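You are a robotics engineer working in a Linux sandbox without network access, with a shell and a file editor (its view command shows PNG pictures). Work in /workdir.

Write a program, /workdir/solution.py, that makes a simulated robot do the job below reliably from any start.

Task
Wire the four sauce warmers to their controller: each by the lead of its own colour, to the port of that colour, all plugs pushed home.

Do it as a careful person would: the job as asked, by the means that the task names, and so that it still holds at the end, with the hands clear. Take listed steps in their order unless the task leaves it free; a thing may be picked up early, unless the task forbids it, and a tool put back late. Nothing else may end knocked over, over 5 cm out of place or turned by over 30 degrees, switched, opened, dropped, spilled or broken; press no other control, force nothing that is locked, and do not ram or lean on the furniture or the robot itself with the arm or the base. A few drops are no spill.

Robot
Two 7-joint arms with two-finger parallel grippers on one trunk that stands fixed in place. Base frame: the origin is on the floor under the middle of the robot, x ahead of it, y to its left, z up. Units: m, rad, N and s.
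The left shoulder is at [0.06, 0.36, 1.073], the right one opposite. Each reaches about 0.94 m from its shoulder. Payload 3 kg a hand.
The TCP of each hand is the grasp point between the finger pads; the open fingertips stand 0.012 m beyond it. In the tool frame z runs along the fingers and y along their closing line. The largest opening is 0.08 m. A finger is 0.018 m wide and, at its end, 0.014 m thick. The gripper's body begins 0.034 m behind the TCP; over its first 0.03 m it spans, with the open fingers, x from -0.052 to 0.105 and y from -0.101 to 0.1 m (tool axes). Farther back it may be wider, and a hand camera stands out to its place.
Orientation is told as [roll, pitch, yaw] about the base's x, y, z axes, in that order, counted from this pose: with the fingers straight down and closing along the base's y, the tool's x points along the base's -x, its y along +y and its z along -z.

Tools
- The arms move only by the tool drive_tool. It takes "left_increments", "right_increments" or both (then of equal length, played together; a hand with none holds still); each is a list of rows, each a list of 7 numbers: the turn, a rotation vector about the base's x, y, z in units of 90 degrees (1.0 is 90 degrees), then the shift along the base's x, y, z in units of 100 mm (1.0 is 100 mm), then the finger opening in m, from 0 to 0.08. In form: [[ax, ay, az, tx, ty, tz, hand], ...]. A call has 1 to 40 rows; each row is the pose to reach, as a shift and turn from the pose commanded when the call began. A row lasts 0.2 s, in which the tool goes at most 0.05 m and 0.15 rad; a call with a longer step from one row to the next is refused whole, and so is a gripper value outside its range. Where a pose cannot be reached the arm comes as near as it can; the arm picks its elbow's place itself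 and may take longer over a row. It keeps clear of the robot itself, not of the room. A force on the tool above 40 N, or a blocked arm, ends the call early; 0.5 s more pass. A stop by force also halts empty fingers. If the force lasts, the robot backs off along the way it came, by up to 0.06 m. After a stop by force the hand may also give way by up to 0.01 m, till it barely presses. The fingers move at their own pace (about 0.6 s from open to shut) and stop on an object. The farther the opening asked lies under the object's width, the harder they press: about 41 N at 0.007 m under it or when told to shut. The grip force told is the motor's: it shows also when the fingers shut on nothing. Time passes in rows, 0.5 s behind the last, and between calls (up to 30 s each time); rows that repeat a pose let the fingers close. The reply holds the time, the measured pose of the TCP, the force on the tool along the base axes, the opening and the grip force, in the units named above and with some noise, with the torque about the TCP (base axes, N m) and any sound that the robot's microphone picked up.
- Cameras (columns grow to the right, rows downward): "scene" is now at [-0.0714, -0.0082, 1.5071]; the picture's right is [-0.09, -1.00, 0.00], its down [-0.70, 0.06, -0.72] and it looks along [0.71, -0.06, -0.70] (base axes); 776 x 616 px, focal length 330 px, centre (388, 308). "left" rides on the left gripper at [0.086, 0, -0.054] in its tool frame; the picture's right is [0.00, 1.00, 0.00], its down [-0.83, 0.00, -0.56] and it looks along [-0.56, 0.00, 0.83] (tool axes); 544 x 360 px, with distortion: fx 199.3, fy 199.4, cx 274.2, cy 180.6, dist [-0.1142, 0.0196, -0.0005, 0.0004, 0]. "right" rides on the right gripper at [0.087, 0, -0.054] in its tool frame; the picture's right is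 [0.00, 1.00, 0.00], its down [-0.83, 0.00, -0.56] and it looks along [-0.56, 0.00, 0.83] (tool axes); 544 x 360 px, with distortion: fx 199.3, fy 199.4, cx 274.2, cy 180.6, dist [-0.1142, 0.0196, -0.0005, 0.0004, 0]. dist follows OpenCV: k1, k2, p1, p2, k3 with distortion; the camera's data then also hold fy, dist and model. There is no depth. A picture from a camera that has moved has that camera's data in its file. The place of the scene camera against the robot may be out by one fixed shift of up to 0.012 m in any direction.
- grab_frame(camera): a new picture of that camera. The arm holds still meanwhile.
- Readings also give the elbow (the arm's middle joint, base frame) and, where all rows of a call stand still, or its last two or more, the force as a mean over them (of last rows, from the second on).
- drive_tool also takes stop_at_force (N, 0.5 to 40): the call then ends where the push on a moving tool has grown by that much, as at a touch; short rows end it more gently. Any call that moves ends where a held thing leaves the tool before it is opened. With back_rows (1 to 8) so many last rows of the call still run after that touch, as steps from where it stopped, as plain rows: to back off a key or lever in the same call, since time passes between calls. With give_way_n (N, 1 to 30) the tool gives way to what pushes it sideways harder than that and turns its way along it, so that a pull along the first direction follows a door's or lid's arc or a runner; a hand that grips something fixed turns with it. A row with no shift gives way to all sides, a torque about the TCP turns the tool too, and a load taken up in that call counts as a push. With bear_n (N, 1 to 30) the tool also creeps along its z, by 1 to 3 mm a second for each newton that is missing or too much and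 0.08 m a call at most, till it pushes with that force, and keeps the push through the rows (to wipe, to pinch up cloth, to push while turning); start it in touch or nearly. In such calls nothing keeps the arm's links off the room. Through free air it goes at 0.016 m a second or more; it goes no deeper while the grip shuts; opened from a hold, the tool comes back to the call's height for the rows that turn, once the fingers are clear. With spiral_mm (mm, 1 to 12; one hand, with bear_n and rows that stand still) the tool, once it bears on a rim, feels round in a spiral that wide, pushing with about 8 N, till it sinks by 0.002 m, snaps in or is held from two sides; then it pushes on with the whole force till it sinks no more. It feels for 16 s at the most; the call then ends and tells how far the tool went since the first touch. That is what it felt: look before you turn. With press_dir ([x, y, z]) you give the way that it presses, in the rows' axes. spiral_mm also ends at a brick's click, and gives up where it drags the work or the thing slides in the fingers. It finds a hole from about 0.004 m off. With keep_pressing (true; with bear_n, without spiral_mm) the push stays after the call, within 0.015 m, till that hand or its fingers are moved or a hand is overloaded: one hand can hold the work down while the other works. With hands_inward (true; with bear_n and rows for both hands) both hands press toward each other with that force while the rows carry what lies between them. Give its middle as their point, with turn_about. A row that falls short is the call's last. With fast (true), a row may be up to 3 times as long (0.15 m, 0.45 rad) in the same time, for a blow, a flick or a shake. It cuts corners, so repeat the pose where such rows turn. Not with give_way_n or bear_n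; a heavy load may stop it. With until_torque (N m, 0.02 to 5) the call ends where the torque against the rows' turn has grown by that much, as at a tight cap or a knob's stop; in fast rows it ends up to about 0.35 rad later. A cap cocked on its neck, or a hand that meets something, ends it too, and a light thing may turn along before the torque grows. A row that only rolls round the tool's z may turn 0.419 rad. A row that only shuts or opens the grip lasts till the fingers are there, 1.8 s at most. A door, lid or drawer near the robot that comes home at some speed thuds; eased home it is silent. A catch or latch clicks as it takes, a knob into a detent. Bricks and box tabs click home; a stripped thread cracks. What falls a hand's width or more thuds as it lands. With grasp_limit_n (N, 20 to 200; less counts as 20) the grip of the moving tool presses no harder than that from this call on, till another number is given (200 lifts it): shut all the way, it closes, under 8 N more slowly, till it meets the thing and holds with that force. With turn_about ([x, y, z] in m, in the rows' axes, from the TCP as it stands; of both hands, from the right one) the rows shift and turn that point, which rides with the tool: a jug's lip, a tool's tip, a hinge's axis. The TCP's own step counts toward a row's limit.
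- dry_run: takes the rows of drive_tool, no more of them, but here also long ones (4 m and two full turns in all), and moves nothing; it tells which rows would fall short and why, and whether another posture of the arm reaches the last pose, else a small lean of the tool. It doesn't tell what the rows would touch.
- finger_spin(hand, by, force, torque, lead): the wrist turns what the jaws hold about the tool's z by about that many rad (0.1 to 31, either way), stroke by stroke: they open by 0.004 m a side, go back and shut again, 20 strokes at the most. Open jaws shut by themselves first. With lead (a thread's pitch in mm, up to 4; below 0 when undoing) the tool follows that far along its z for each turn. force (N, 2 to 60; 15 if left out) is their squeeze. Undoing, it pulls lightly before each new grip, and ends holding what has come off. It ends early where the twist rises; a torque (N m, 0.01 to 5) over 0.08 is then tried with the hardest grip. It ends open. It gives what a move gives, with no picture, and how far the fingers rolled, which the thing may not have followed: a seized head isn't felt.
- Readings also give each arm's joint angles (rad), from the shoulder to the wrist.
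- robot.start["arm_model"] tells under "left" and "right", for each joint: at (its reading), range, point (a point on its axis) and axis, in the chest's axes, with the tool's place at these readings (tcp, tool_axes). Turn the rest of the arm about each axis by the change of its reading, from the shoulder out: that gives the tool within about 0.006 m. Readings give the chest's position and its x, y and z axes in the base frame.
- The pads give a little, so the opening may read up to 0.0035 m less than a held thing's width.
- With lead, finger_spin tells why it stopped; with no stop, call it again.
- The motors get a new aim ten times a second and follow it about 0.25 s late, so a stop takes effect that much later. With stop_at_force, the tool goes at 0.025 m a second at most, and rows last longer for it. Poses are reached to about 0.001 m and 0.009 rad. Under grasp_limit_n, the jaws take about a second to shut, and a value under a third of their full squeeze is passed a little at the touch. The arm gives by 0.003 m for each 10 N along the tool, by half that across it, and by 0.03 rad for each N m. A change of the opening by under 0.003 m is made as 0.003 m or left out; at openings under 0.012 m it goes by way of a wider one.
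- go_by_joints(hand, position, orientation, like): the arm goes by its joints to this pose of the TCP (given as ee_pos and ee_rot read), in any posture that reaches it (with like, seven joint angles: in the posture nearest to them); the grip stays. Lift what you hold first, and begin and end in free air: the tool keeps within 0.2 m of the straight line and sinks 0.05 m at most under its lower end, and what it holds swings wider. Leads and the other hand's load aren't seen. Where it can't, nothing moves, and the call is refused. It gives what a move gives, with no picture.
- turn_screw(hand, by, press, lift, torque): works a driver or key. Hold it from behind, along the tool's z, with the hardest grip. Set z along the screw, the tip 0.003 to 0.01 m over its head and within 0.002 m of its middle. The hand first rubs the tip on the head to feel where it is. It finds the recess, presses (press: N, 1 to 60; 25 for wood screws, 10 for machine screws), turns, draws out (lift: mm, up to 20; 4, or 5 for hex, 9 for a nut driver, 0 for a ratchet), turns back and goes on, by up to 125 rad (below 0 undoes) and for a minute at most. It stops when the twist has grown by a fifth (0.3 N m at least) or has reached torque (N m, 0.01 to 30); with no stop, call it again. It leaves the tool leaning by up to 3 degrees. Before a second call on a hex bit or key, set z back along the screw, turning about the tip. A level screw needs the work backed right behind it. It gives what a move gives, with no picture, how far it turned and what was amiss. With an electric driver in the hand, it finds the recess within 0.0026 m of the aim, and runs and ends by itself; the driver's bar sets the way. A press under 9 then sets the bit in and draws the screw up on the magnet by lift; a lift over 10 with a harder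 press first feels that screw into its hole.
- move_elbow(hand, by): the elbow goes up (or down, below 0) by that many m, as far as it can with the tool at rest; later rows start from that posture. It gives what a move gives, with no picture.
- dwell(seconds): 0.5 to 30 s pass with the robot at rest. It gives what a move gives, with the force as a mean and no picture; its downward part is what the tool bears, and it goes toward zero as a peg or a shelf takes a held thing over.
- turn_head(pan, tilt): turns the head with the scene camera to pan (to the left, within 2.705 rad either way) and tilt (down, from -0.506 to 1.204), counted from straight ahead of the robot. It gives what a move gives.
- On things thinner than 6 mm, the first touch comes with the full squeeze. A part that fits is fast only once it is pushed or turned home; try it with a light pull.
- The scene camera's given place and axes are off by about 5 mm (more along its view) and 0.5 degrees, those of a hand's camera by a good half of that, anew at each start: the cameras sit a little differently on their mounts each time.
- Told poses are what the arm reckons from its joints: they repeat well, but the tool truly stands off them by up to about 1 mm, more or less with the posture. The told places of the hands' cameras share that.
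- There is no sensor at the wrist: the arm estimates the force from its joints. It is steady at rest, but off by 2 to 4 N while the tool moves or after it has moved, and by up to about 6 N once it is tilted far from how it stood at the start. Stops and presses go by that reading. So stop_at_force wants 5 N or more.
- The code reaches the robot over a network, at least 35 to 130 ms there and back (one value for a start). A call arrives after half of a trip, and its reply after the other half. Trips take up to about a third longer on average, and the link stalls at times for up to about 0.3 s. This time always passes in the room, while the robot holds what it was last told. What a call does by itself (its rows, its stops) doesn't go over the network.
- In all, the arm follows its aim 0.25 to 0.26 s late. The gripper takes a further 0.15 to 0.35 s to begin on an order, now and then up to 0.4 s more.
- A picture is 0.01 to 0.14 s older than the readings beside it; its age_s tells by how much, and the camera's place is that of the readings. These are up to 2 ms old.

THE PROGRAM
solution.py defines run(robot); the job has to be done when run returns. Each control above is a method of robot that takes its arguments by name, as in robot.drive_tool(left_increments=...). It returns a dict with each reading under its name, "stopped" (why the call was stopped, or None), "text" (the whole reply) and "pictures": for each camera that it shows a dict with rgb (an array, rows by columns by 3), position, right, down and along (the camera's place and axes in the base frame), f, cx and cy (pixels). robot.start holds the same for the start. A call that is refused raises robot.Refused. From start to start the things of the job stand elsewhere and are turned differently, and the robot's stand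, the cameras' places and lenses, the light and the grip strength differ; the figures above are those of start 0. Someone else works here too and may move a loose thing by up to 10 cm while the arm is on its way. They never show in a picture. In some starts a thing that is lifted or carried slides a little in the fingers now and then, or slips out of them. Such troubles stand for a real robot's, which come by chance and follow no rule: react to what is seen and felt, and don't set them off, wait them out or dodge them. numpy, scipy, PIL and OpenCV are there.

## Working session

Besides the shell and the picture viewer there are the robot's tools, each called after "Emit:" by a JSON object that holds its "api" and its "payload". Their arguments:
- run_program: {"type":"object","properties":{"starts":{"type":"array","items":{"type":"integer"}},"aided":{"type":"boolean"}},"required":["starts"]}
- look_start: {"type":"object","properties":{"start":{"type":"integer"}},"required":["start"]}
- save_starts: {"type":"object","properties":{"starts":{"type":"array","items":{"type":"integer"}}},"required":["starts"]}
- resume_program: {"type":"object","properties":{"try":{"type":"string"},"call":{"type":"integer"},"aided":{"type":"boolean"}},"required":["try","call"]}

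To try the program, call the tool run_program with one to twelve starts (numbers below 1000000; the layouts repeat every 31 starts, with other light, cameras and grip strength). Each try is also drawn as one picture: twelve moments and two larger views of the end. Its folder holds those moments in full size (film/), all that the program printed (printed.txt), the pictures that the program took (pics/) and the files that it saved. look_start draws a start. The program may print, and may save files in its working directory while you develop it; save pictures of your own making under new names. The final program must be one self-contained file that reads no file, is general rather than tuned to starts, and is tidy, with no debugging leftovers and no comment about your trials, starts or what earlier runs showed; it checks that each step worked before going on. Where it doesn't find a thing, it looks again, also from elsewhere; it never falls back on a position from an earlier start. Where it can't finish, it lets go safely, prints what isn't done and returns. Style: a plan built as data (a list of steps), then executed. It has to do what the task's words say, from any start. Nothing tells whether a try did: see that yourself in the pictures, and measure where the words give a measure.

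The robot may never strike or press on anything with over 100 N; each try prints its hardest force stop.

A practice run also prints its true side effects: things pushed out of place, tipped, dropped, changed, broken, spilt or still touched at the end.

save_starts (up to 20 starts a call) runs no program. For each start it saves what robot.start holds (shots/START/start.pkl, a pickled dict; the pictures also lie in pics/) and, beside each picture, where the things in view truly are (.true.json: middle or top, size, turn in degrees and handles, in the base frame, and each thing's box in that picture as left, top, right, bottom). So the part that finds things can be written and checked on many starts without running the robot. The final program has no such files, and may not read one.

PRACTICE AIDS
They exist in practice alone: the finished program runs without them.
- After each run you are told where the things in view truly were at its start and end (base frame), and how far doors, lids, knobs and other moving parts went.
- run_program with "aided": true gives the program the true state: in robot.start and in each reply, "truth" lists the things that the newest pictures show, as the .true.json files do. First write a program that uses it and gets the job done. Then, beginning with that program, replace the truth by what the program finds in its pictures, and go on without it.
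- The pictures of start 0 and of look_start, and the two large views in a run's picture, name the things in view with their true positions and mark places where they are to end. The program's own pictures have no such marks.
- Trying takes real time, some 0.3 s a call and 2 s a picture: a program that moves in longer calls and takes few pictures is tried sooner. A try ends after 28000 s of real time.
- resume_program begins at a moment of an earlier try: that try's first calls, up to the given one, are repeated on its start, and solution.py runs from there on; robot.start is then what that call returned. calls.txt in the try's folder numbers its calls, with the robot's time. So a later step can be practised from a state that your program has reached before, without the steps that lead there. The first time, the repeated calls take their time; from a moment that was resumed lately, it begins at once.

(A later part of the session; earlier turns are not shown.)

```bash
cd /workdir/dev; cat p0_head.py p6_job.py
```

```text
"""Wire four sauce warmers to their controller, each by the lead of its own colour.

The hand cameras are first calibrated on the robot's own fingertips. The boxes and
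plugs are then found by fitting their shapes to the pictures. The plan is a list of
steps, one for each socket: fetch a plug of its colour, push it home, check the seat.
"""
import contextlib
import copy
import functools
import itertools
import math
from dataclasses import dataclass, field, replace

import cv2
import numpy as np
from scipy.optimize import least_squares
from scipy.spatial.transform import Rotation

HANDS = ("left", "right")
SIDE = {"left": 1, "right": -1}
UP = np.array([0.0, 0.0, 1.0])
CONTROLLER = "controller"      # the warmers go by their colours

# Sizes of the things, in metres.
BENCH_HEIGHT = 0.74            # first guess for the search; then measured by touch
SOCKET_HEIGHT = 0.0342         # over the table
BASE_HEIGHT = 0.062            # of the controller, and of a warmer without its pot
WARMER_SIZE = 0.13, 0.115      # depth and width
CONTROLLER_SIZE = 0.12, 0.2
POT_SETBACK = 0.077            # of the pot's axis behind the warmer's front
POT = (0.043, 0.12), (0.012, 0.137)   # radius and top of the pot and of its knob
PORT_PITCH = 0.0444
PLUG_HALF_WIDTH = 0.0065
PLUG_HALF_LENGTH = 0.0135      # of the square body
PLUG_TIP = 0.0235              # from the middle of the body
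PLUG_TAIL = 0.0245
PLUG_ROUNDING = 0.002
PIN_LENGTH = PLUG_TIP - PLUG_HALF_LENGTH
LEAD_LENGTH = 0.51
LEAD_RADIUS = 0.002

# The hand.
FINGERTIP = 0.012              # beyond the TCP
FINGER_GAP = 0.022             # opening that goes round a plug
SHOULDER = np.array([0.06, 0.36, 1.073])
TILT = 0.3                     # at work; keeps the gripper's body back from the pots
TRAVEL_HEIGHT = 0.17           # of the TCP over the table; clears the pots

# Turns of the hand against a plug, and its leans as (tilt, roll), that a grasp may have.
GRASP_TURNS = [spin + turn for spin in (0.0, math.pi) for turn in (0.0, 0.22, -0.22, 0.45, -0.45)]
GRASP_LEANS = [(tilt, roll) for tilt in (TILT, 0.15, 0.0) for roll in (0.0, 0.12, -0.12, 0.23, -0.23, 0.33, -0.33)]

# Shifts of the places from which the hands look over the table: ahead, outward, up.
VANTAGE_SHIFTS = (0.0, 0.0, 0.0), (0.02, 0.2, 0.0), (-0.05, 0.09, -0.04), (0.04, -0.07, -0.05)

# Colours as (log red/green, log green/blue).
WOOD = np.array([0.18, 0.27])
COLOURS = {
    "green": np.array([-0.50, 0.42]),
    "blue": np.array([-0.37, -0.50]),
    "yellow": np.array([0.32, 1.15]),
    "red": np.array([1.00, 0.20]),
}


# ---------------------------------------------------------------- geometry

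def heading(yaw):
    return np.array([math.cos(yaw), math.sin(yaw), 0.0])


def leftward(yaw):
    return heading(yaw + math.pi / 2)


def wrap(angle):
    return (angle + math.pi) % (2 * math.pi) - math.pi


def turned(order, angles):
    return Rotation.from_euler(order, angles).as_matrix()


def frame(axes, origin):
    matrix = np.eye(4)
    matrix[:3, :3], matrix[:3, 3] = axes, origin
    return matrix


def carry(matrix, points):
    """Points given in a frame, as seen from outside it."""
    return np.asarray(points) @ matrix[:3, :3].T + matrix[:3, 3]


def grid(*axes):
    return np.array(list(itertools.product(*axes)), float)


def ramp(values, low, high):
    return np.clip((values - low) / (high - low), 0.0, 1.0)


FINGERS_DOWN = np.diag([-1.0, 1.0, -1.0])


def told_tool(readings, hand):
    """The tool's frame from a set of readings."""
    axes = turned("xyz", readings[hand + "_ee_rot"]) @ FINGERS_DOWN
    return frame(axes, readings[hand + "_ee_pos"])




# ---------------------------------------------------------------- the job

class Job:
    """The robot's skills. Each checks what it did and raises Trouble if it went wrong."""

    def __init__(self, robot):
        self.arms = [Arm(robot, hand) for hand in HANDS]
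        self.bench = Bench()
        self.tried = []             # grasps that failed on the plug now being fetched

    # -------- getting about

    def overhead(self, pose):
        return pose.at_height(max(pose.position[2], self.bench.table_z + TRAVEL_HEIGHT))

    def rise(self, arm):
        """Go straight up, clear of the boxes."""
        top = self.overhead(arm.pose)
        if top.position[2] > arm.pose.position[2] + 0.01:
            arm.haul(top) if arm.hold else arm.go(top, 0.025)

    def cross(self, arm, goal, opening=None):
        """Go to over a pose, above the boxes' heads."""
        self.rise(arm)
        if opening is not None:
            arm.asked_opening = opening
        arm.haul(self.overhead(goal)) if arm.hold else arm.go(self.overhead(goal))

    def travel(self, arm, goal, opening=None):
        """The same, with the other arm out of the way."""
        for other in self.arms:
            if other is not arm:
                self.park(other)
        self.cross(arm, goal, opening)

    def descend(self, arm, goal):
        if arm.feel(goal) > 0.004:
            raise Trouble(f"the {arm.hand} hand met something on its way down")

    def park(self, arm):
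        rest = Pose(self.bench.at_height((0.47, 0.42 * arm.side), 0.27), 0.0, 0.0)
        if np.linalg.norm(arm.pose.position - rest.position) > 0.02:
            self.cross(arm, rest)
            arm.straighten()

    def stand_clear(self):
        for arm in self.arms:
            self.park(arm)

    # -------- looking

    def overlook(self, arm, shift=(0.0, 0.0, 0.0)):
        """Bring a hand high over its half of the table."""
        place = self.bench.at_height((0.6, 0.2), 0.24) + shift
        self.cross(arm, Pose(place * [1, arm.side, 1], 0.0, 0.0), 0.08)

    def calibrate(self):
        """Learn each hand camera's colour cast and its true place on the tool."""
        for arm in self.arms:
            for shift in VANTAGE_SHIFTS:
                self.overlook(arm, shift)
                arm.go(replace(arm.pose, tilt=-0.3))
                views = [arm.look()]
                arm.grip(0.035)
                views.append(arm.look())
                mount = calibrate_mount(views)
                if mount is not None:
                    arm.eye.mount = mount
                    break
            self.overlook(arm)
            arm.eye.cast = measure_cast(arm.look(), self.bench.table_z)

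    def survey(self, colour=None):
        """Find the boxes and the loose plugs; looks from elsewhere while any are missing."""
        bench, views = self.bench, []
        for shift in VANTAGE_SHIFTS:
            for arm in sorted(self.arms, key=lambda arm: abs(arm.pose.position[1])):
                self.overlook(arm, shift)
                views.append(arm.look())
            for name in (CONTROLLER, *COLOURS):
                bench.update_box(name, views[-2:], (0.6, 1.05, -0.65, 0.65), 0.005)
            if len(bench.boxes) > len(COLOURS):
                bench.edge = bench.edge or find_table_edge(views, bench.table_z)
                bench.update_plugs(views)
                if colour is None or any(plug.colour == colour for plug in bench.loose):
                    return
        if len(bench.boxes) <= len(COLOURS):
            raise Trouble("not all the boxes were found")

    def feel_table(self):
        """Measure the table's height with a light touch on a bare spot."""
        bench = self.bench
        for place in bench.free_places(bench.boxes[CONTROLLER].origin - [0.12, 0, 0], None, 0.0):
            pose = Pose(bench.at_height(place.origin, 0.0), 0.0)
            if bench.room([pose.shifted(up=0.014)], 0.0) > 0.015:
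                arm = max(self.arms, key=lambda arm: arm.spare_reach(pose))
                self.travel(arm, pose, 0.0)
                arm.feel(pose, 6.0)
                bench.table_z = np.clip(carry(arm.pose.place, finger_points(0.0))[:, 2].min(),
                                        BENCH_HEIGHT - 0.012, BENCH_HEIGHT + 0.012)
                return

    def look_closely(self, point):
        """Look straight down on the things round a point."""
        pose = self.overhead(Pose(point, 0.0, 0.0).shifted(0.03))
        arm = max(self.arms, key=lambda arm: arm.spare_reach(pose))
        self.travel(arm, arm.within_reach(pose), 0.08)
        self.bench.update_near(arm.look(), point)

    def inspect(self, socket):
        """Look at a socket from near by and note whether its plug is home."""
        bench = self.bench
        for _ in range(3):
            plug = bench.plug_at(socket)
            pose = Pose(bench.at_height(plug.origin, 0.125), plug.yaw, 0.1).shifted(-0.03)
            if bench.room([pose], 0.08) < 0.02:
                pose = self.overhead(pose)
            arm = min(self.serving(socket), key=lambda arm: np.linalg.norm(arm.pose.position - pose.position))
            self.travel(arm, pose, 0.08)
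            self.descend(arm, pose)
            view = arm.look()
            if bench.update_box(socket.box, [view], around(plug.origin, 0.13)):
                gap = measure_seat([view], bench.boxes[socket.box], socket.colour)
                note('seat', socket, gap)
                (bench.filled.discard if gap is None else bench.filled.add)(socket)
                (bench.home.add if gap is not None and gap < 0.0035 else bench.home.discard)(socket)
                return
            self.survey()
        raise Trouble(f"{socket} isn't in sight")

    # -------- taking hold

    def cheapest(self, options, serving):
        """Of (cost, pose, ...) options the best that an arm can reach, with that arm and its cost."""
        ranked = [(cost + (arm not in serving) + 10 * max(0.0, 0.03 - arm.spare_reach(pose)), arm, pose, *rest)
                  for (cost, pose, *rest), arm in itertools.product(options, self.arms)
                  if min(arm.spare_reach(pose), arm.spare_reach(self.overhead(pose))) > 0.003]
        for option in sorted(ranked, key=lambda option: option[0])[:8]:
            _, arm, pose, *_ = option
            if arm.can_follow([self.overhead(pose), pose]):
                return option
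        return None

    def pick_up(self, arm, plug, grasp):
        """Take a plug by the sides of its body."""
        bench = self.bench
        hover = grasp.pose(plug).shifted(up=0.04)
        self.travel(arm, hover, grasp.opening)
        self.descend(arm, hover)
        seen, agreeing = fit_plug([bench.views[-1], arm.look()], plug, [0.003, 0.003, 0.002, 0.15, 0.08])
        note('hover', seen, agreeing)
        if agreeing < 0.4 or np.linalg.norm((seen.origin - plug.origin)[:2]) > 0.006:
            raise Trouble(f"the {plug.colour} plug isn't where it was")
        raised = max(0.0, seen.origin[2] - bench.table_z - PLUG_HALF_WIDTH - 0.0015)
        plug = replace(seen, origin=bench.at_height(seen.origin, PLUG_HALF_WIDTH + raised))
        pose = grasp.pose(plug)
        arm.go(pose.shifted(up=0.025), 0.01)
        if arm.feel(pose) > 0.006:
            raise Trouble(f"the fingers met something beside the {plug.colour} plug")
        arm.grip(0.0)
        if not 0.0105 < arm.opening < 0.0145:
            note('opening', arm.opening)
            arm.grip(grasp.opening)
            raise Trouble(f"the fingers didn't shut on the {plug.colour} plug")
        offset = turned("ZX", [arm.pose.yaw, arm.pose.roll]).T @ (plug.origin - arm.pose.position)
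        arm.hold = Hold(plug.colour, offset * [1, 0, 1], grasp.tilt, grasp.backward)
        note('hold', arm.hold.offset * 1000, arm.opening)
        bench.loose = bench.others(plug)

    def put_down(self, arm, taker):
        """Lay the held plug on a free place where the taker can get it with the plain grasp."""
        bench, hold = self.bench, arm.hold
        yaw = arm.pose.yaw + math.pi * hold.backward
        ideal = taker.within_reach(Pose(bench.at_height(arm.pose.position, 0.016), wrap(yaw))).position
        for place in bench.free_places(ideal, hold.colour, np.clip(wrap(yaw), -1.5, 1.5)):
            pose, next_pose = hold.pose(place), Grasp().pose(place)
            if (min(arm.spare_reach(pose), taker.spare_reach(next_pose) - 0.02) > 0.005
                    and bench.room([pose, next_pose], FINGER_GAP) > 0.012 and bench.from_edge(pose.position) > 0.01):
                break
        else:
            raise Trouble(f"there is no free place for the {hold.colour} plug")
        note('put', place)
        if hold.by_lead:
            dangling = abs(hold.offset[0])
            start = replace(pose, position=pose.position + 0.7 * dangling * heading(place.yaw)).shifted(up=dangling)
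            self.travel(arm, start)
            self.descend(arm, start)
            self.descend(arm, pose.shifted(up=0.012))
        else:
            self.travel(arm, pose)
        arm.feel(pose, 6.0)
        self.let_go(arm)

    def let_go(self, arm):
        arm.grip(FINGER_GAP)
        arm.hold = None
        arm.go(arm.pose.shifted(up=0.03), 0.01)

    def draw_out(self, spots, ideal, taker):
        """Pinch a lead at one of its spots, lift it out and lay it down. Tells whether there was a way to."""
        bench = self.bench
        lying = [replace(spot, origin=bench.at_height(spot.origin, PLUG_HALF_WIDTH)) for spot in spots]
        choice = self.cheapest([(cost + 0.5 * self.tried.count(grasp), grasp.pose(lying[index]), index, grasp)
                                for cost, index, grasp in bench.pinches_for(spots, ideal)], self.arms)
        if choice is None or choice[0] > 4:
            return False
        _, arm, pose, index, grasp = choice
        note('pinch', choice[0], arm.hand, pose, index, grasp)
        self.tried.append(grasp)
        self.travel(arm, pose, grasp.opening)
        if arm.feel(pose, 6.0) > 0.005:
            raise Trouble(f"the fingers met something beside the {spots[0].colour} lead")
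        arm.grip(0.0)
        note('pinched', arm.opening)
        length = min(PLUG_TAIL + 0.004 * index, 0.13)
        offset = np.array([-length if grasp.backward else length, 0.0, PLUG_HALF_WIDTH - FINGERTIP - 0.003])
        arm.hold = Hold(spots[0].colour, offset, 0.0, grasp.backward, by_lead=True)
        bench.loose = [plug for plug in bench.loose if plug.colour != arm.hold.colour]
        self.put_down(arm, taker)
        return True

    def rake(self, plug):
        """Draw a plug a little toward the robot with shut fingers."""
        pose = self.bench.rake_for(plug)
        arm = max(self.arms, key=lambda arm: arm.spare_reach(pose))
        way = min(0.045, self.bench.from_edge(plug.origin) - 0.04)
        note('rake', pose, way, self.bench.room([pose], 0.0))
        if way < 0.01:
            raise Trouble(f"the {plug.colour} plug can't be reached")
        self.travel(arm, pose, 0.0)
        if arm.feel(pose) > 0.006:
            raise Trouble(f"the fingers didn't get behind the {plug.colour} plug")
        arm.feel(arm.pose.shifted(-way), 10.0)
        arm.go(arm.pose.shifted(0.004), 0.01)

    # -------- plugging in

    def serving(self, socket):
        """The arms that reach a socket."""
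        pose = plain_hold(socket.colour).pose(self.bench.plug_at(socket))
        arms = sorted(self.arms, key=lambda arm: -arm.spare_reach(pose))
        return arms[:1] + [arm for arm in arms[1:] if arm.spare_reach(pose) > 0.015]

    def fits(self, arm, socket):
        """Whether the arm can plug in as it holds the plug now."""
        hold = arm.hold
        if hold.backward or arm not in self.serving(socket):
            return False
        room, roll, _ = self.bench.approach_for(socket, hold)
        best_room, best_roll, _ = self.bench.approach_for(socket, plain_hold(hold.colour))
        return (room > min(0.002, best_room - 0.002) and abs(roll) < abs(best_roll) + 0.25
                and arm.spare_reach(hold.pose(self.bench.plug_at(socket), roll)) > 0.005)

    def carry_to(self, arm, socket, pose):
        """Bring the held plug over a pose, so that its lead stays in front of the boxes."""
        start, goal = self.overhead(arm.pose), arm.unwound(self.overhead(pose))
        track = np.linspace(start.position, goal.position, 20)[:-3]
        for back in np.arange(0.0, 0.2, 0.02):
            corner = goal.shifted(-back)
            track = np.linspace(start.position, corner.position, 20)[3:-2] * [1, 1, 0] + self.bench.table_z * UP
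            if min(distance_from_box(box, track).min() for box in self.bench.boxes.values()) > 0.015:
                break
        if back > 0:
            self.travel(arm, corner)
        self.travel(arm, goal)

    def line_up(self, arm, socket):
        """Bring the held plug in front of a socket, measuring both on the way. Returns the roll."""
        bench = self.bench
        for _ in range(4):
            _, roll, gap = bench.approach_for(socket, arm.hold)
            aim = bench.plug_at(socket, gap)
            pose = arm.hold.pose(aim, roll)
            self.carry_to(arm, socket, pose)
            view = arm.look()
            for name, box in list(bench.boxes.items()):
                if distance_from_box(box, aim.origin) < 0.13:
                    bench.update_box(name, [view], around(box.origin, 0.12) if name == socket.box else None, 0.003)
            if np.linalg.norm(bench.plug_at(socket, gap).origin - aim.origin) > 0.005:
                continue
            self.descend(arm, pose.shifted(up=0.055))
            view = arm.look().without([plug_corners(replace(aim, origin=aim.origin + 0.055 * UP))])
            if bench.update_box(socket.box, [view]):
                self.descend(arm, arm.hold.pose(bench.plug_at(socket, gap), roll))
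                self.check_hold(arm)
                return roll
            note('box not seen from 55')
        raise Trouble(f"{socket} isn't in sight")

    def check_hold(self, arm):
        """See how the plug sits in the fingers now."""
        hold = arm.hold
        slip = measure_slip(arm.look(), hold)
        note('slip', slip, arm.opening)
        if slip is None or abs(slip) > 0.007 or arm.opening < 0.009:
            raise Trouble(f"the {hold.colour} plug isn't properly in the fingers")
        arm.hold = replace(hold, offset=hold.offset + UP * (slip - np.clip(slip / 2, -0.0007, 0.0007)))

    def push(self, arm, way, depth, firmly):
        """Push the held plug on step by step from a depth. Tells whether the pin went in.

        The pin leans down on its socket as it gets tight, which keeps the box from sliding.
        """
        start, idle, leaning, entered = arm.pose.position - depth * way, arm.force, 0.0, True
        for _ in range(14):
            resistance, support = (idle - arm.force) @ way, (arm.force - idle)[2]
            lean = 0.0012 if resistance > 8 and depth > 0.002 and support < 8 and leaning < 0.004 else 0.0
            reply = arm.nudge(0.002 * way - lean * UP)
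            progress = (arm.pose.position - start) @ way - depth
            depth, leaning = depth + progress, leaning + lean
            resistance = (idle - arm.force) @ way
            note('   push %.1f' % (depth * 1000), turned('z', -arm.pose.yaw) @ (arm.force - idle), 'snap' if 'snap' in reply["text"] else '')
            if "snap" in reply["text"] or reply["stopped"] or resistance > 30 or depth > PIN_LENGTH + 0.006:
                break
            if depth < 0.003 and progress < 0.0004 and resistance > (13 if firmly else 7):
                entered = False
                break
        if not reply["stopped"]:
            arm.nudge(-0.00025 * max(resistance, 0.0) * way + 0.7 * leaning * UP)
        return entered

    def plug_in(self, arm, socket):
        """Push the held plug home, trying a little higher and lower if it meets the rim."""
        bench = self.bench
        roll = self.line_up(arm, socket)
        aim = bench.plug_at(socket, PIN_LENGTH + 0.003)
        for up, firmly in ((0.0, False), (-0.003, False), (0.003, False), (0.0, True), (-0.006, False), (0.006, False)):
            pose = arm.hold.pose(aim, roll).shifted(up=up)
            arm.go(pose.shifted(-0.002).at_height(arm.pose.position[2]), 0.004)
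            arm.go(pose, 0.003)
            depth = (arm.pose.position - pose.position) @ heading(aim.yaw) - 0.003
            note('probe', up, turned('z', -aim.yaw) @ (arm.pose.position - pose.position) * 1000)
            if self.push(arm, heading(aim.yaw), depth, firmly):
                self.let_go(arm)
                bench.filled.add(socket)
                return self.inspect(socket)
        arm.go(arm.pose.shifted(-0.008), 0.004)
        raise Trouble(f"the plug doesn't go into {socket}")

    def press_home(self, socket):
        """Take hold of a plug that stands out of its socket, and push it in."""
        bench, arm, hold = self.bench, self.serving(socket)[0], plain_hold(socket.colour)
        _, roll, _ = bench.approach_for(socket, hold)
        pose = hold.pose(bench.plug_at(socket, 0.005), roll)
        self.travel(arm, pose, FINGER_GAP)
        self.descend(arm, pose)
        arm.grip(0.0)
        if arm.opening > 0.009:
            self.push(arm, heading(pose.yaw), PIN_LENGTH - 0.005, True)
        self.let_go(arm)
        self.inspect(socket)

    # -------- deciding what to do next

    def fetch(self, socket):
        """Do one thing that brings a plug of its colour nearer to a socket."""
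        bench, colour = self.bench, socket.colour
        serving, target = self.serving(socket), bench.plug_at(socket).origin
        self.survey(colour)
        plugs = []
        for rough in [plug for plug in bench.loose if plug.colour == colour]:
            self.look_closely(rough.origin)
            plugs = [plug for plug in bench.loose if plug.colour == colour
                     and np.linalg.norm(plug.origin - rough.origin) < 0.085 and bench.from_edge(plug.origin) > -0.005]
            if plugs:
                break
        if not plugs:
            return self.retrieve(socket)
        plugs.sort(key=lambda plug: np.linalg.norm(plug.origin - target) - (bench.from_edge(plug.origin) < 0.025))
        options = [(cost + 0.8 * rank + self.tried.count(grasp), grasp.pose(plug), plug, grasp)
                   for rank, plug in enumerate(plugs) for cost, grasp in bench.grasps_for(plug)]
        choice = self.cheapest(options, serving)
        note('fetch', socket, *plugs, '|', *((choice[0], choice[1].hand, choice[3], choice[4]) if choice else ()))
        if choice is None or choice[0] > 3.5 or len(self.tried) % 3 == 2:
            self.tried.append(None)
            spots = trace_lead(bench.views, plugs[0], 0.2, bench.table_z)
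            if self.draw_out(spots, 6, serving[0]):
                return
            if choice is None or len(self.tried) % 2:
                return self.rake(plugs[0])
        _, arm, _, plug, grasp = choice
        self.tried.append(grasp)
        self.pick_up(arm, plug, grasp)
        self.tried.clear()
        if self.fits(arm, socket):
            self.plug_in(arm, socket)
        else:
            self.put_down(arm, serving[0])

    def retrieve(self, socket):
        """Bring a plug that isn't seen back into view, by its lead."""
        bench = self.bench
        if socket.partner not in bench.filled:
            raise Trouble(f"found no loose {socket.colour} plug")

        def trace():
            spots = trace_lead(bench.views, bench.plug_at(socket.partner), LEAD_LENGTH, bench.table_z)
            spots = itertools.takewhile(lambda spot: bench.from_edge(spot.origin) > 0, spots)
            return [replace(spot, yaw=wrap(spot.yaw + math.pi)) for spot in spots][::-1]

        spots = trace()
        if spots:
            self.look_closely(spots[min(8, len(spots) - 1)].origin)
        if not self.draw_out(trace(), 8, self.serving(socket)[0]):
            raise Trouble(f"found no loose {socket.colour} plug")

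    def recover(self):
        """Free the hands after trouble."""
        for arm in self.arms:
            if arm.hold:
                with contextlib.suppress(Trouble):
                    if arm.opening > 0.009 or arm.hold.by_lead:
                        self.put_down(arm, arm)
            if arm.hold:
                with contextlib.suppress(Trouble):
                    arm.feel(arm.pose.at_height(self.bench.table_z + 0.016), 6.0)
                self.let_go(arm)

    def connect(self, socket):
        """Get a plug of its colour home in a socket."""
        self.tried = []
        for _ in range(10):
            if socket in self.bench.home:
                return
            try:
                self.press_home(socket) if socket in self.bench.filled else self.fetch(socket)
            except Trouble as trouble:
                note('TROUBLE', socket, trouble)
                self.recover()
        if socket not in self.bench.home:
            raise Trouble(f"no plug is home in {socket}")


LEAD_ORDER = "yellow", "red", "green", "blue"


def wiring_plan(job):
    """The steps: lead by lead the port and then the warmer; after that each once more, checked."""
    sockets = [Socket(box, colour) for colour in LEAD_ORDER for box in (CONTROLLER, colour)]
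    return ([(job.connect, socket) for socket in sockets]
            + [step for socket in sockets for step in ((job.inspect, socket), (job.connect, socket))])


def execute(plan):
    for action, *arguments in plan:
        try:
            note('STEP', action.__name__, *arguments)
            action(*arguments)
        except Trouble as trouble:
            print("Trouble:", trouble)


def run(robot):
    job = Job(robot)
    execute([(job.calibrate,), (job.survey,), (job.feel_table,)])
    note('table', job.bench.table_z)
    execute(wiring_plan(job))
    execute([(job.stand_clear,)])
    print("home:", len(job.bench.home))
```

```bash
cd /workdir/dev; cat p2_plugs.py p3_space.py
```

```text
# ---------------------------------------------------------------- plugs

@dataclass
class Plug:
    """A plug. Its origin is the middle of its body; x points along the pin."""
    colour: str
    origin: np.ndarray
    yaw: float
    pitch: float = 0.0

    @property
    def place(self):
        return place_of([*self.origin, self.yaw, self.pitch])


def plug_outline(view, place, colour):
    """Those edges of a plug's rounded body that bound it in a view."""
    half = np.array([PLUG_HALF_LENGTH, PLUG_HALF_WIDTH, PLUG_HALF_WIDTH]) - PLUG_ROUNDING
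    camera = carry(np.linalg.inv(place), view.camera[:3, 3])
    lead = grid(np.linspace(-0.04, -PLUG_HALF_LENGTH, 14), [0], [0]) - camera
    edges = Edges()
    for axis, signs in itertools.product(range(3), grid([1, -1], [1, -1])):
        corner = np.insert(signs, axis, 0)
        if np.sum((corner * camera > half)[corner != 0]) != 1:
            continue
        along = np.eye(3)[axis]
        for share in np.linspace(-0.9, 0.9, 9 if axis == 0 else 5):
            point = half * (corner + share * along)
            ray = (point - camera) / np.linalg.norm(point - camera)
            out = np.cross(along, ray)
            out *= np.sign(out @ corner) / np.linalg.norm(out)
            if np.linalg.norm(np.cross(lead, ray), axis=1).min() > 0.0022:
                edges.add(point + PLUG_ROUNDING * out, along, -out, colour)
    return edges


def fit_plug(views, plug, doubt, reaches=(4, 3, 2), masked=True):
    """Refine a plug on its outline. Returns it and the share of the outline that agrees."""
    state, agreeing = fit_edges(views, lambda view, place: plug_outline(view, place, plug.colour),
                                [*plug.origin, plug.yaw, plug.pitch], doubt, reaches, 18, masked)
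    return Plug(plug.colour, state[:3], *state[3:]), agreeing


def plug_pattern(colour):
    """A body of the colour, wider than a lead, with the lead going on at one end only."""
    def points(xs, ys):
        return colour, grid(xs, ys, [PLUG_HALF_WIDTH])

    body = [points([-0.01, -0.003, 0.003, 0.01], [y]) for y in (-0.0045, 0.0, 0.0045)]
    beside = colour, grid([-0.02, -0.007, 0.007, 0.02], [-0.014, 0.014], [PLUG_HALF_WIDTH])

    def score(right, middle, left, off_body, tail, nose):
        filled = np.minimum(np.minimum(right, left), middle)
        return filled * (0.8 + 0.4 * (tail - nose)) - 0.6 * off_body

    return body + [beside, points([-0.019, -0.023, -0.027], [0.0]), points([0.019, 0.023, 0.027], [0.0])], score


def lead_end(view, plug):
    """Above zero where the picture shows the lead at the plug's tail, below where at its pin."""
    shown = []
    for way in (-1, 1):
        fan = grid(way * np.array([0.020, 0.023, 0.026, 0.030, 0.035, 0.04]), np.linspace(-1, 1, 7), [0.0])
        fan[:, 1] *= 0.35 * (np.abs(fan[:, 0]) - 0.016)
        fan[:, 2] = -0.1 * (np.abs(fan[:, 0]) - 0.02)
        value, _ = view.look_up(plug.colour + " lead", carry(plug.place, fan))
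        shown.append(value.reshape(-1, 7).max(1).mean())
    return shown[0] - shown[1]


def find_plugs(views, colour, area, table_z):
    """The plugs of a colour that lie on the table in an area, the surest first."""
    groups, score = plug_pattern(colour)
    matches = match_on_table(views, groups, score, area, 0.002, np.radians(np.arange(0, 360, 15)), table_z)
    fits = []
    for match, place, yaw in peaks(*matches, 0.008, 0.4, 8):
        rough = Plug(colour, place + PLUG_HALF_WIDTH * UP, yaw)
        seeing = [view for view in views if view.look_up(colour, rough.origin[None])[1][0]]
        if seeing:
            view = min(seeing, key=lambda view: np.linalg.norm(view.camera[:3, 3] - place))
            plug, agreeing = fit_plug([view], rough, [0.005, 0.005, 0.0003, 0.3, 0.01])
            if lead_end(view, plug) < 0:
                plug = replace(plug, yaw=wrap(plug.yaw + math.pi))
            if agreeing > 0.5:
                fits.append((match + agreeing, plug))
    found = []
    for _, plug in sorted(fits, key=lambda fit: -fit[0]):
        if all(distance_from_plug(other, plug.origin) > 0.004 for other in found):
            found.append(plug)
    return found


def measure_slip(view, hold):
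    """How much higher than thought a plug sits in the fingers; None if it isn't seen there.

    The camera looks at the plug's rear, which is wide down to its lower edge and thin below.
    """
    view = view.seen_from(Pose(np.zeros(3), 0.0, hold.tilt).place)
    step = 0.00025
    heights = np.arange(0.016, -0.02, -step)
    rear = grid([-PLUG_HALF_LENGTH], np.arange(-0.009, 0.0091, 0.0005), heights) + hold.offset
    width = 0.0005 * view.look_up(hold.colour, rear)[0].reshape(-1, len(heights)).sum(0)
    body = ramp(width, 0.0075, 0.0115)
    score, row = max((body[row - 24:row].mean() - 0.5 * body[row:row + 12].mean(), row)
                     for row in range(24, len(heights) - 12))
    edge = heights[row - 8] - step * body[row - 8:row + 8].sum()
    return edge + PLUG_HALF_WIDTH - PLUG_ROUNDING if score > 0.7 else None


def measure_seat(views, box, colour):
    """How far the plug of a colour stands out of its socket on a box; None if there is none."""
    views = [view.seen_from(np.linalg.inv(box.place) @ view.tool) for view in views]
    y = box.offsets()[box.colours.index(colour)]
    fits = [fit_plug(views, Plug(colour, np.array([-PLUG_HALF_LENGTH - gap, y, 0.0]), 0.0),
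                     [0.003, 0.0007, 0.0003, 0.04, 0.04], (3, 2)) for gap in (0.0, 0.004, 0.008)]
    plug, agreeing = max(fits, key=lambda fit: fit[1])
    return -plug.origin[0] - PLUG_HALF_LENGTH if agreeing > 0.5 else None


def seen_leads(views, colours, points):
    """How plainly the nearest view shows a lead of these colours at each point, 0 to 1."""
    shown = np.zeros(points.shape[:-1])
    middle = points.reshape(-1, 3).mean(0)
    for view in sorted(views, key=lambda view: -np.linalg.norm(view.camera[:3, 3] - middle)):
        pixels = view.project(points)
        value = np.max([sample(view.maps[colour + " lead"], pixels) for colour in colours], axis=0)
        shown = np.where(sample(view.clear, pixels) > 0.99, value, shown)
    return shown


def trace_lead(views, plug, length, table_z):
    """Follow a lead from a plug's tail. Returns spots on it, each heading back to the plug."""
    step, ahead = 0.004, np.arange(0.002, 0.03, 0.002)
    point = plug.origin - PLUG_TAIL * heading(plug.yaw)
    yaw, spots, lost = plug.yaw, [], 0
    while len(spots) * step < length and lost < 7:
        point[2] = max(table_z + LEAD_RADIUS, point[2] - 0.35 * step)
        turns, bends = grid(np.linspace(-0.4, 0.4, 9), np.linspace(-36, 36, 9)).T
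        yaws = yaw + turns[:, None] + bends[:, None] * ahead
        arcs = point - 0.002 * np.cumsum(np.stack([np.cos(yaws), np.sin(yaws), 0 * yaws], -1), axis=1)
        shown = seen_leads(views, [plug.colour], arcs)
        best = np.argmax(shown.mean(1) - 0.25 * np.abs(turns) - 0.002 * np.abs(bends))
        point, yaw = arcs[best, 1], yaws[best, 1]
        lost = 0 if shown[best, 1] > 0.3 else lost + 1
        spots.append(Plug(plug.colour, point.copy(), yaw))
    return spots[:len(spots) - lost]


def find_table_edge(views, table_z):
    """Two points on the near edge of the table, which is lighter than the floor."""
    def contrast(ends):
        line = np.linspace([ends[0], -0.35, table_z], [ends[1], 0.35, table_z], 60)
        steps = []
        for view in views:
            (top, on), (floor, off) = (view.look_up("light", line + [x, 0, 0]) for x in (0.004, -0.004))
            steps.extend(np.clip(top - floor, -0.3, 0.3)[on & off])
        return np.sum(steps)

    guesses = grid(np.arange(0.42, 0.62, 0.004), np.arange(-0.04, 0.041, 0.005)) @ [[1, 1], [-1, 1]]
    right, left = max(guesses, key=contrast)
    return np.array([right, -0.35, table_z]), np.array([left, 0.35, table_z])


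# ---------------------------------------------------------------- room for the hand

@dataclass(frozen=True)
class Pose:
    """A pose of the tool. Tilt swings the fingers ahead; roll turns it about the heading."""
    position: np.ndarray
    yaw: float
    tilt: float = TILT
    roll: float = 0.0

    @property
    def place(self):
        return frame(turned("ZXY", [self.yaw, self.roll, -self.tilt]) @ FINGERS_DOWN, self.position)

    def shifted(self, ahead=0.0, left=0.0, up=0.0):
        shift = ahead * heading(self.yaw) + left * leftward(self.yaw) + up * UP
        return replace(self, position=self.position + shift)

    def at_height(self, z):
        return self.shifted(up=z - self.position[2])

    def steps_to(self, goal, stride, turn=0.13):
        """Evenly spaced poses up to the goal."""
        first, last = (np.array([*pose.position, pose.yaw, pose.tilt, pose.roll]) for pose in (self, goal))
        change = last - first
        count = math.ceil(max(np.linalg.norm(change[:3]) / stride, np.linalg.norm(change[3:]) / turn, 1))
        return [Pose(state[:3], *state[3:]) for state in np.linspace(first, last, count + 1)[1:]]


def hand_points():
    """Points over the gripper's body, its camera and the wrist, in the tool frame."""
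    points = [grid([0.075, 0.093, 0.11], [-0.02, 0.0, 0.02], [-0.04, -0.06, -0.08])]
    for y in np.linspace(-0.102, 0.102, 21):
        front = np.interp(abs(y), [0.018, 0.102], [-0.052, -0.021])
        back = np.interp(abs(y), [0.03, 0.102], [0.032, 0.021])
        points.append(grid(np.linspace(front, back, 5), [y], [-0.034]))
        points.append(grid([front, back], [y], [-0.055, -0.075, -0.1]))
    for angle in np.arange(12) * math.pi / 6:
        points.append(grid([0.05 * math.cos(angle)], [0.05 * math.sin(angle)], [-0.11, -0.14]))
    return np.vstack(points)


HAND_POINTS = hand_points()


@functools.lru_cache(maxsize=64)
def finger_points(opening):
    """Points over both fingers, in the tool frame."""
    tips = grid([-0.009, 0.009], opening / 2 + np.array([0.0, 0.014]), [FINGERTIP, 0.006, 0.0, -0.01])
    roots = grid([-0.011, 0.011], [opening / 2 + 0.027], [-0.024])
    one = np.vstack([tips, roots])
    return np.vstack([one, one * [1, -1, 1]])


def outside_by(excess):
    """Distance from a solid, given how far points lie beyond each of its bounds."""
    return np.linalg.norm(np.maximum(excess, 0), axis=-1) + np.minimum(excess.max(-1), 0)


def distance_from_box(box, points):
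    local = carry(np.linalg.inv(box.place), points) + SOCKET_HEIGHT * UP
    depth, width = WARMER_SIZE if box.is_warmer else CONTROLLER_SIZE
    half = np.array([depth, width, BASE_HEIGHT]) / 2
    distance = outside_by(np.abs(local - half * [1, 0, 1]) - half)
    if box.is_warmer:
        from_axis = np.hypot(local[..., 0] - POT_SETBACK, local[..., 1])
        for radius, top in POT:
            distance = np.minimum(distance, outside_by(np.stack([from_axis - radius, local[..., 2] - top], -1)))
    return distance


def distance_from_plug(plug, points):
    local = carry(np.linalg.inv(plug.place), points)
    return outside_by(np.abs(local) - [PLUG_TIP, PLUG_HALF_WIDTH, PLUG_HALF_WIDTH])


def plug_corners(plug):
    """Corner points round a plug, in the base frame."""
    return carry(plug.place, grid([-PLUG_TAIL, PLUG_TIP], [-0.008, 0.008], [-0.008, 0.008]))


def plug_body(plug):
    """The corners of a plug's square body, with a margin for blur."""
    return carry(plug.place, grid([-0.016, 0.016], [-0.009, 0.009], [-0.0065, 0.0075]))


def box_outlines(box):
    """Corner points of each convex part of a box, in the base frame."""
    depth, width = WARMER_SIZE if box.is_warmer else CONTROLLER_SIZE
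    parts = [grid([0, depth], [-width / 2, width / 2], [0.004, BASE_HEIGHT])]
    if box.is_warmer:
        (radius, top), _ = POT
        ring = [heading(angle) * (radius + 0.004) + [POT_SETBACK, 0, 0] for angle in np.arange(12) * math.pi / 6]
        parts.append(np.vstack([ring + BASE_HEIGHT * UP, ring + top * UP]))
    return [carry(box.place, part - SOCKET_HEIGHT * UP) for part in parts]


def footprint(box):
    """Points over the middle of a box's base, in the base frame."""
    depth, width = WARMER_SIZE if box.is_warmer else CONTROLLER_SIZE
    return carry(box.place, grid(depth * np.linspace(0.1, 0.9, 5), width * np.linspace(-0.4, 0.4, 5), [0.0]))


@dataclass(frozen=True)
class Grasp:
    """A way to take a plug or a lead off the table."""
    along: float = 0.0          # where the fingers meet it, from its middle toward the pin
    turn: float = 0.0           # of the hand against it; it swings into line as the fingers shut
    tilt: float = TILT
    roll: float = 0.0
    clearance: float = 0.001    # of the fingertips over what it lies on

    @property
    def opening(self):
        return FINGER_GAP * (1 + abs(math.tan(self.turn)))

    @property
    def backward(self):
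        return math.cos(self.turn) < 0

    @property
    def reach(self):
        """How far beyond the TCP the plug's axis comes to lie."""
        place = Pose(np.zeros(3), 0.0, self.tilt, self.roll).place
        lowest = carry(place, finger_points(self.opening))[:, 2].min()
        return (self.clearance - PLUG_HALF_WIDTH - lowest) / -place[2, 2]

    def pose(self, plug):
        pose = Pose(plug.origin + self.along * heading(plug.yaw), plug.yaw + self.turn, self.tilt, self.roll)
        return replace(pose, position=pose.position - self.reach * pose.place[:3, 2])


@dataclass(frozen=True)
class Hold:
    """How a plug sits in the fingers, or hangs from them by its lead."""
    colour: str
    offset: np.ndarray          # of its middle from the TCP: ahead, left, up
    tilt: float                 # of the tool when the plug is level
    backward: bool = False      # the pin points at the camera
    by_lead: bool = False

    def pose(self, plug, roll=0.0):
        """The pose that brings the held plug to where this one is."""
        yaw = plug.yaw + math.pi * self.backward
        return Pose(plug.origin - turned("ZX", [yaw, roll]) @ self.offset, yaw, self.tilt, roll)


def plain_hold(colour):
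    """The hold that the plain grasp gives."""
    return Hold(colour, Grasp().reach * np.array([math.sin(TILT), 0.0, -math.cos(TILT)]), TILT)
```

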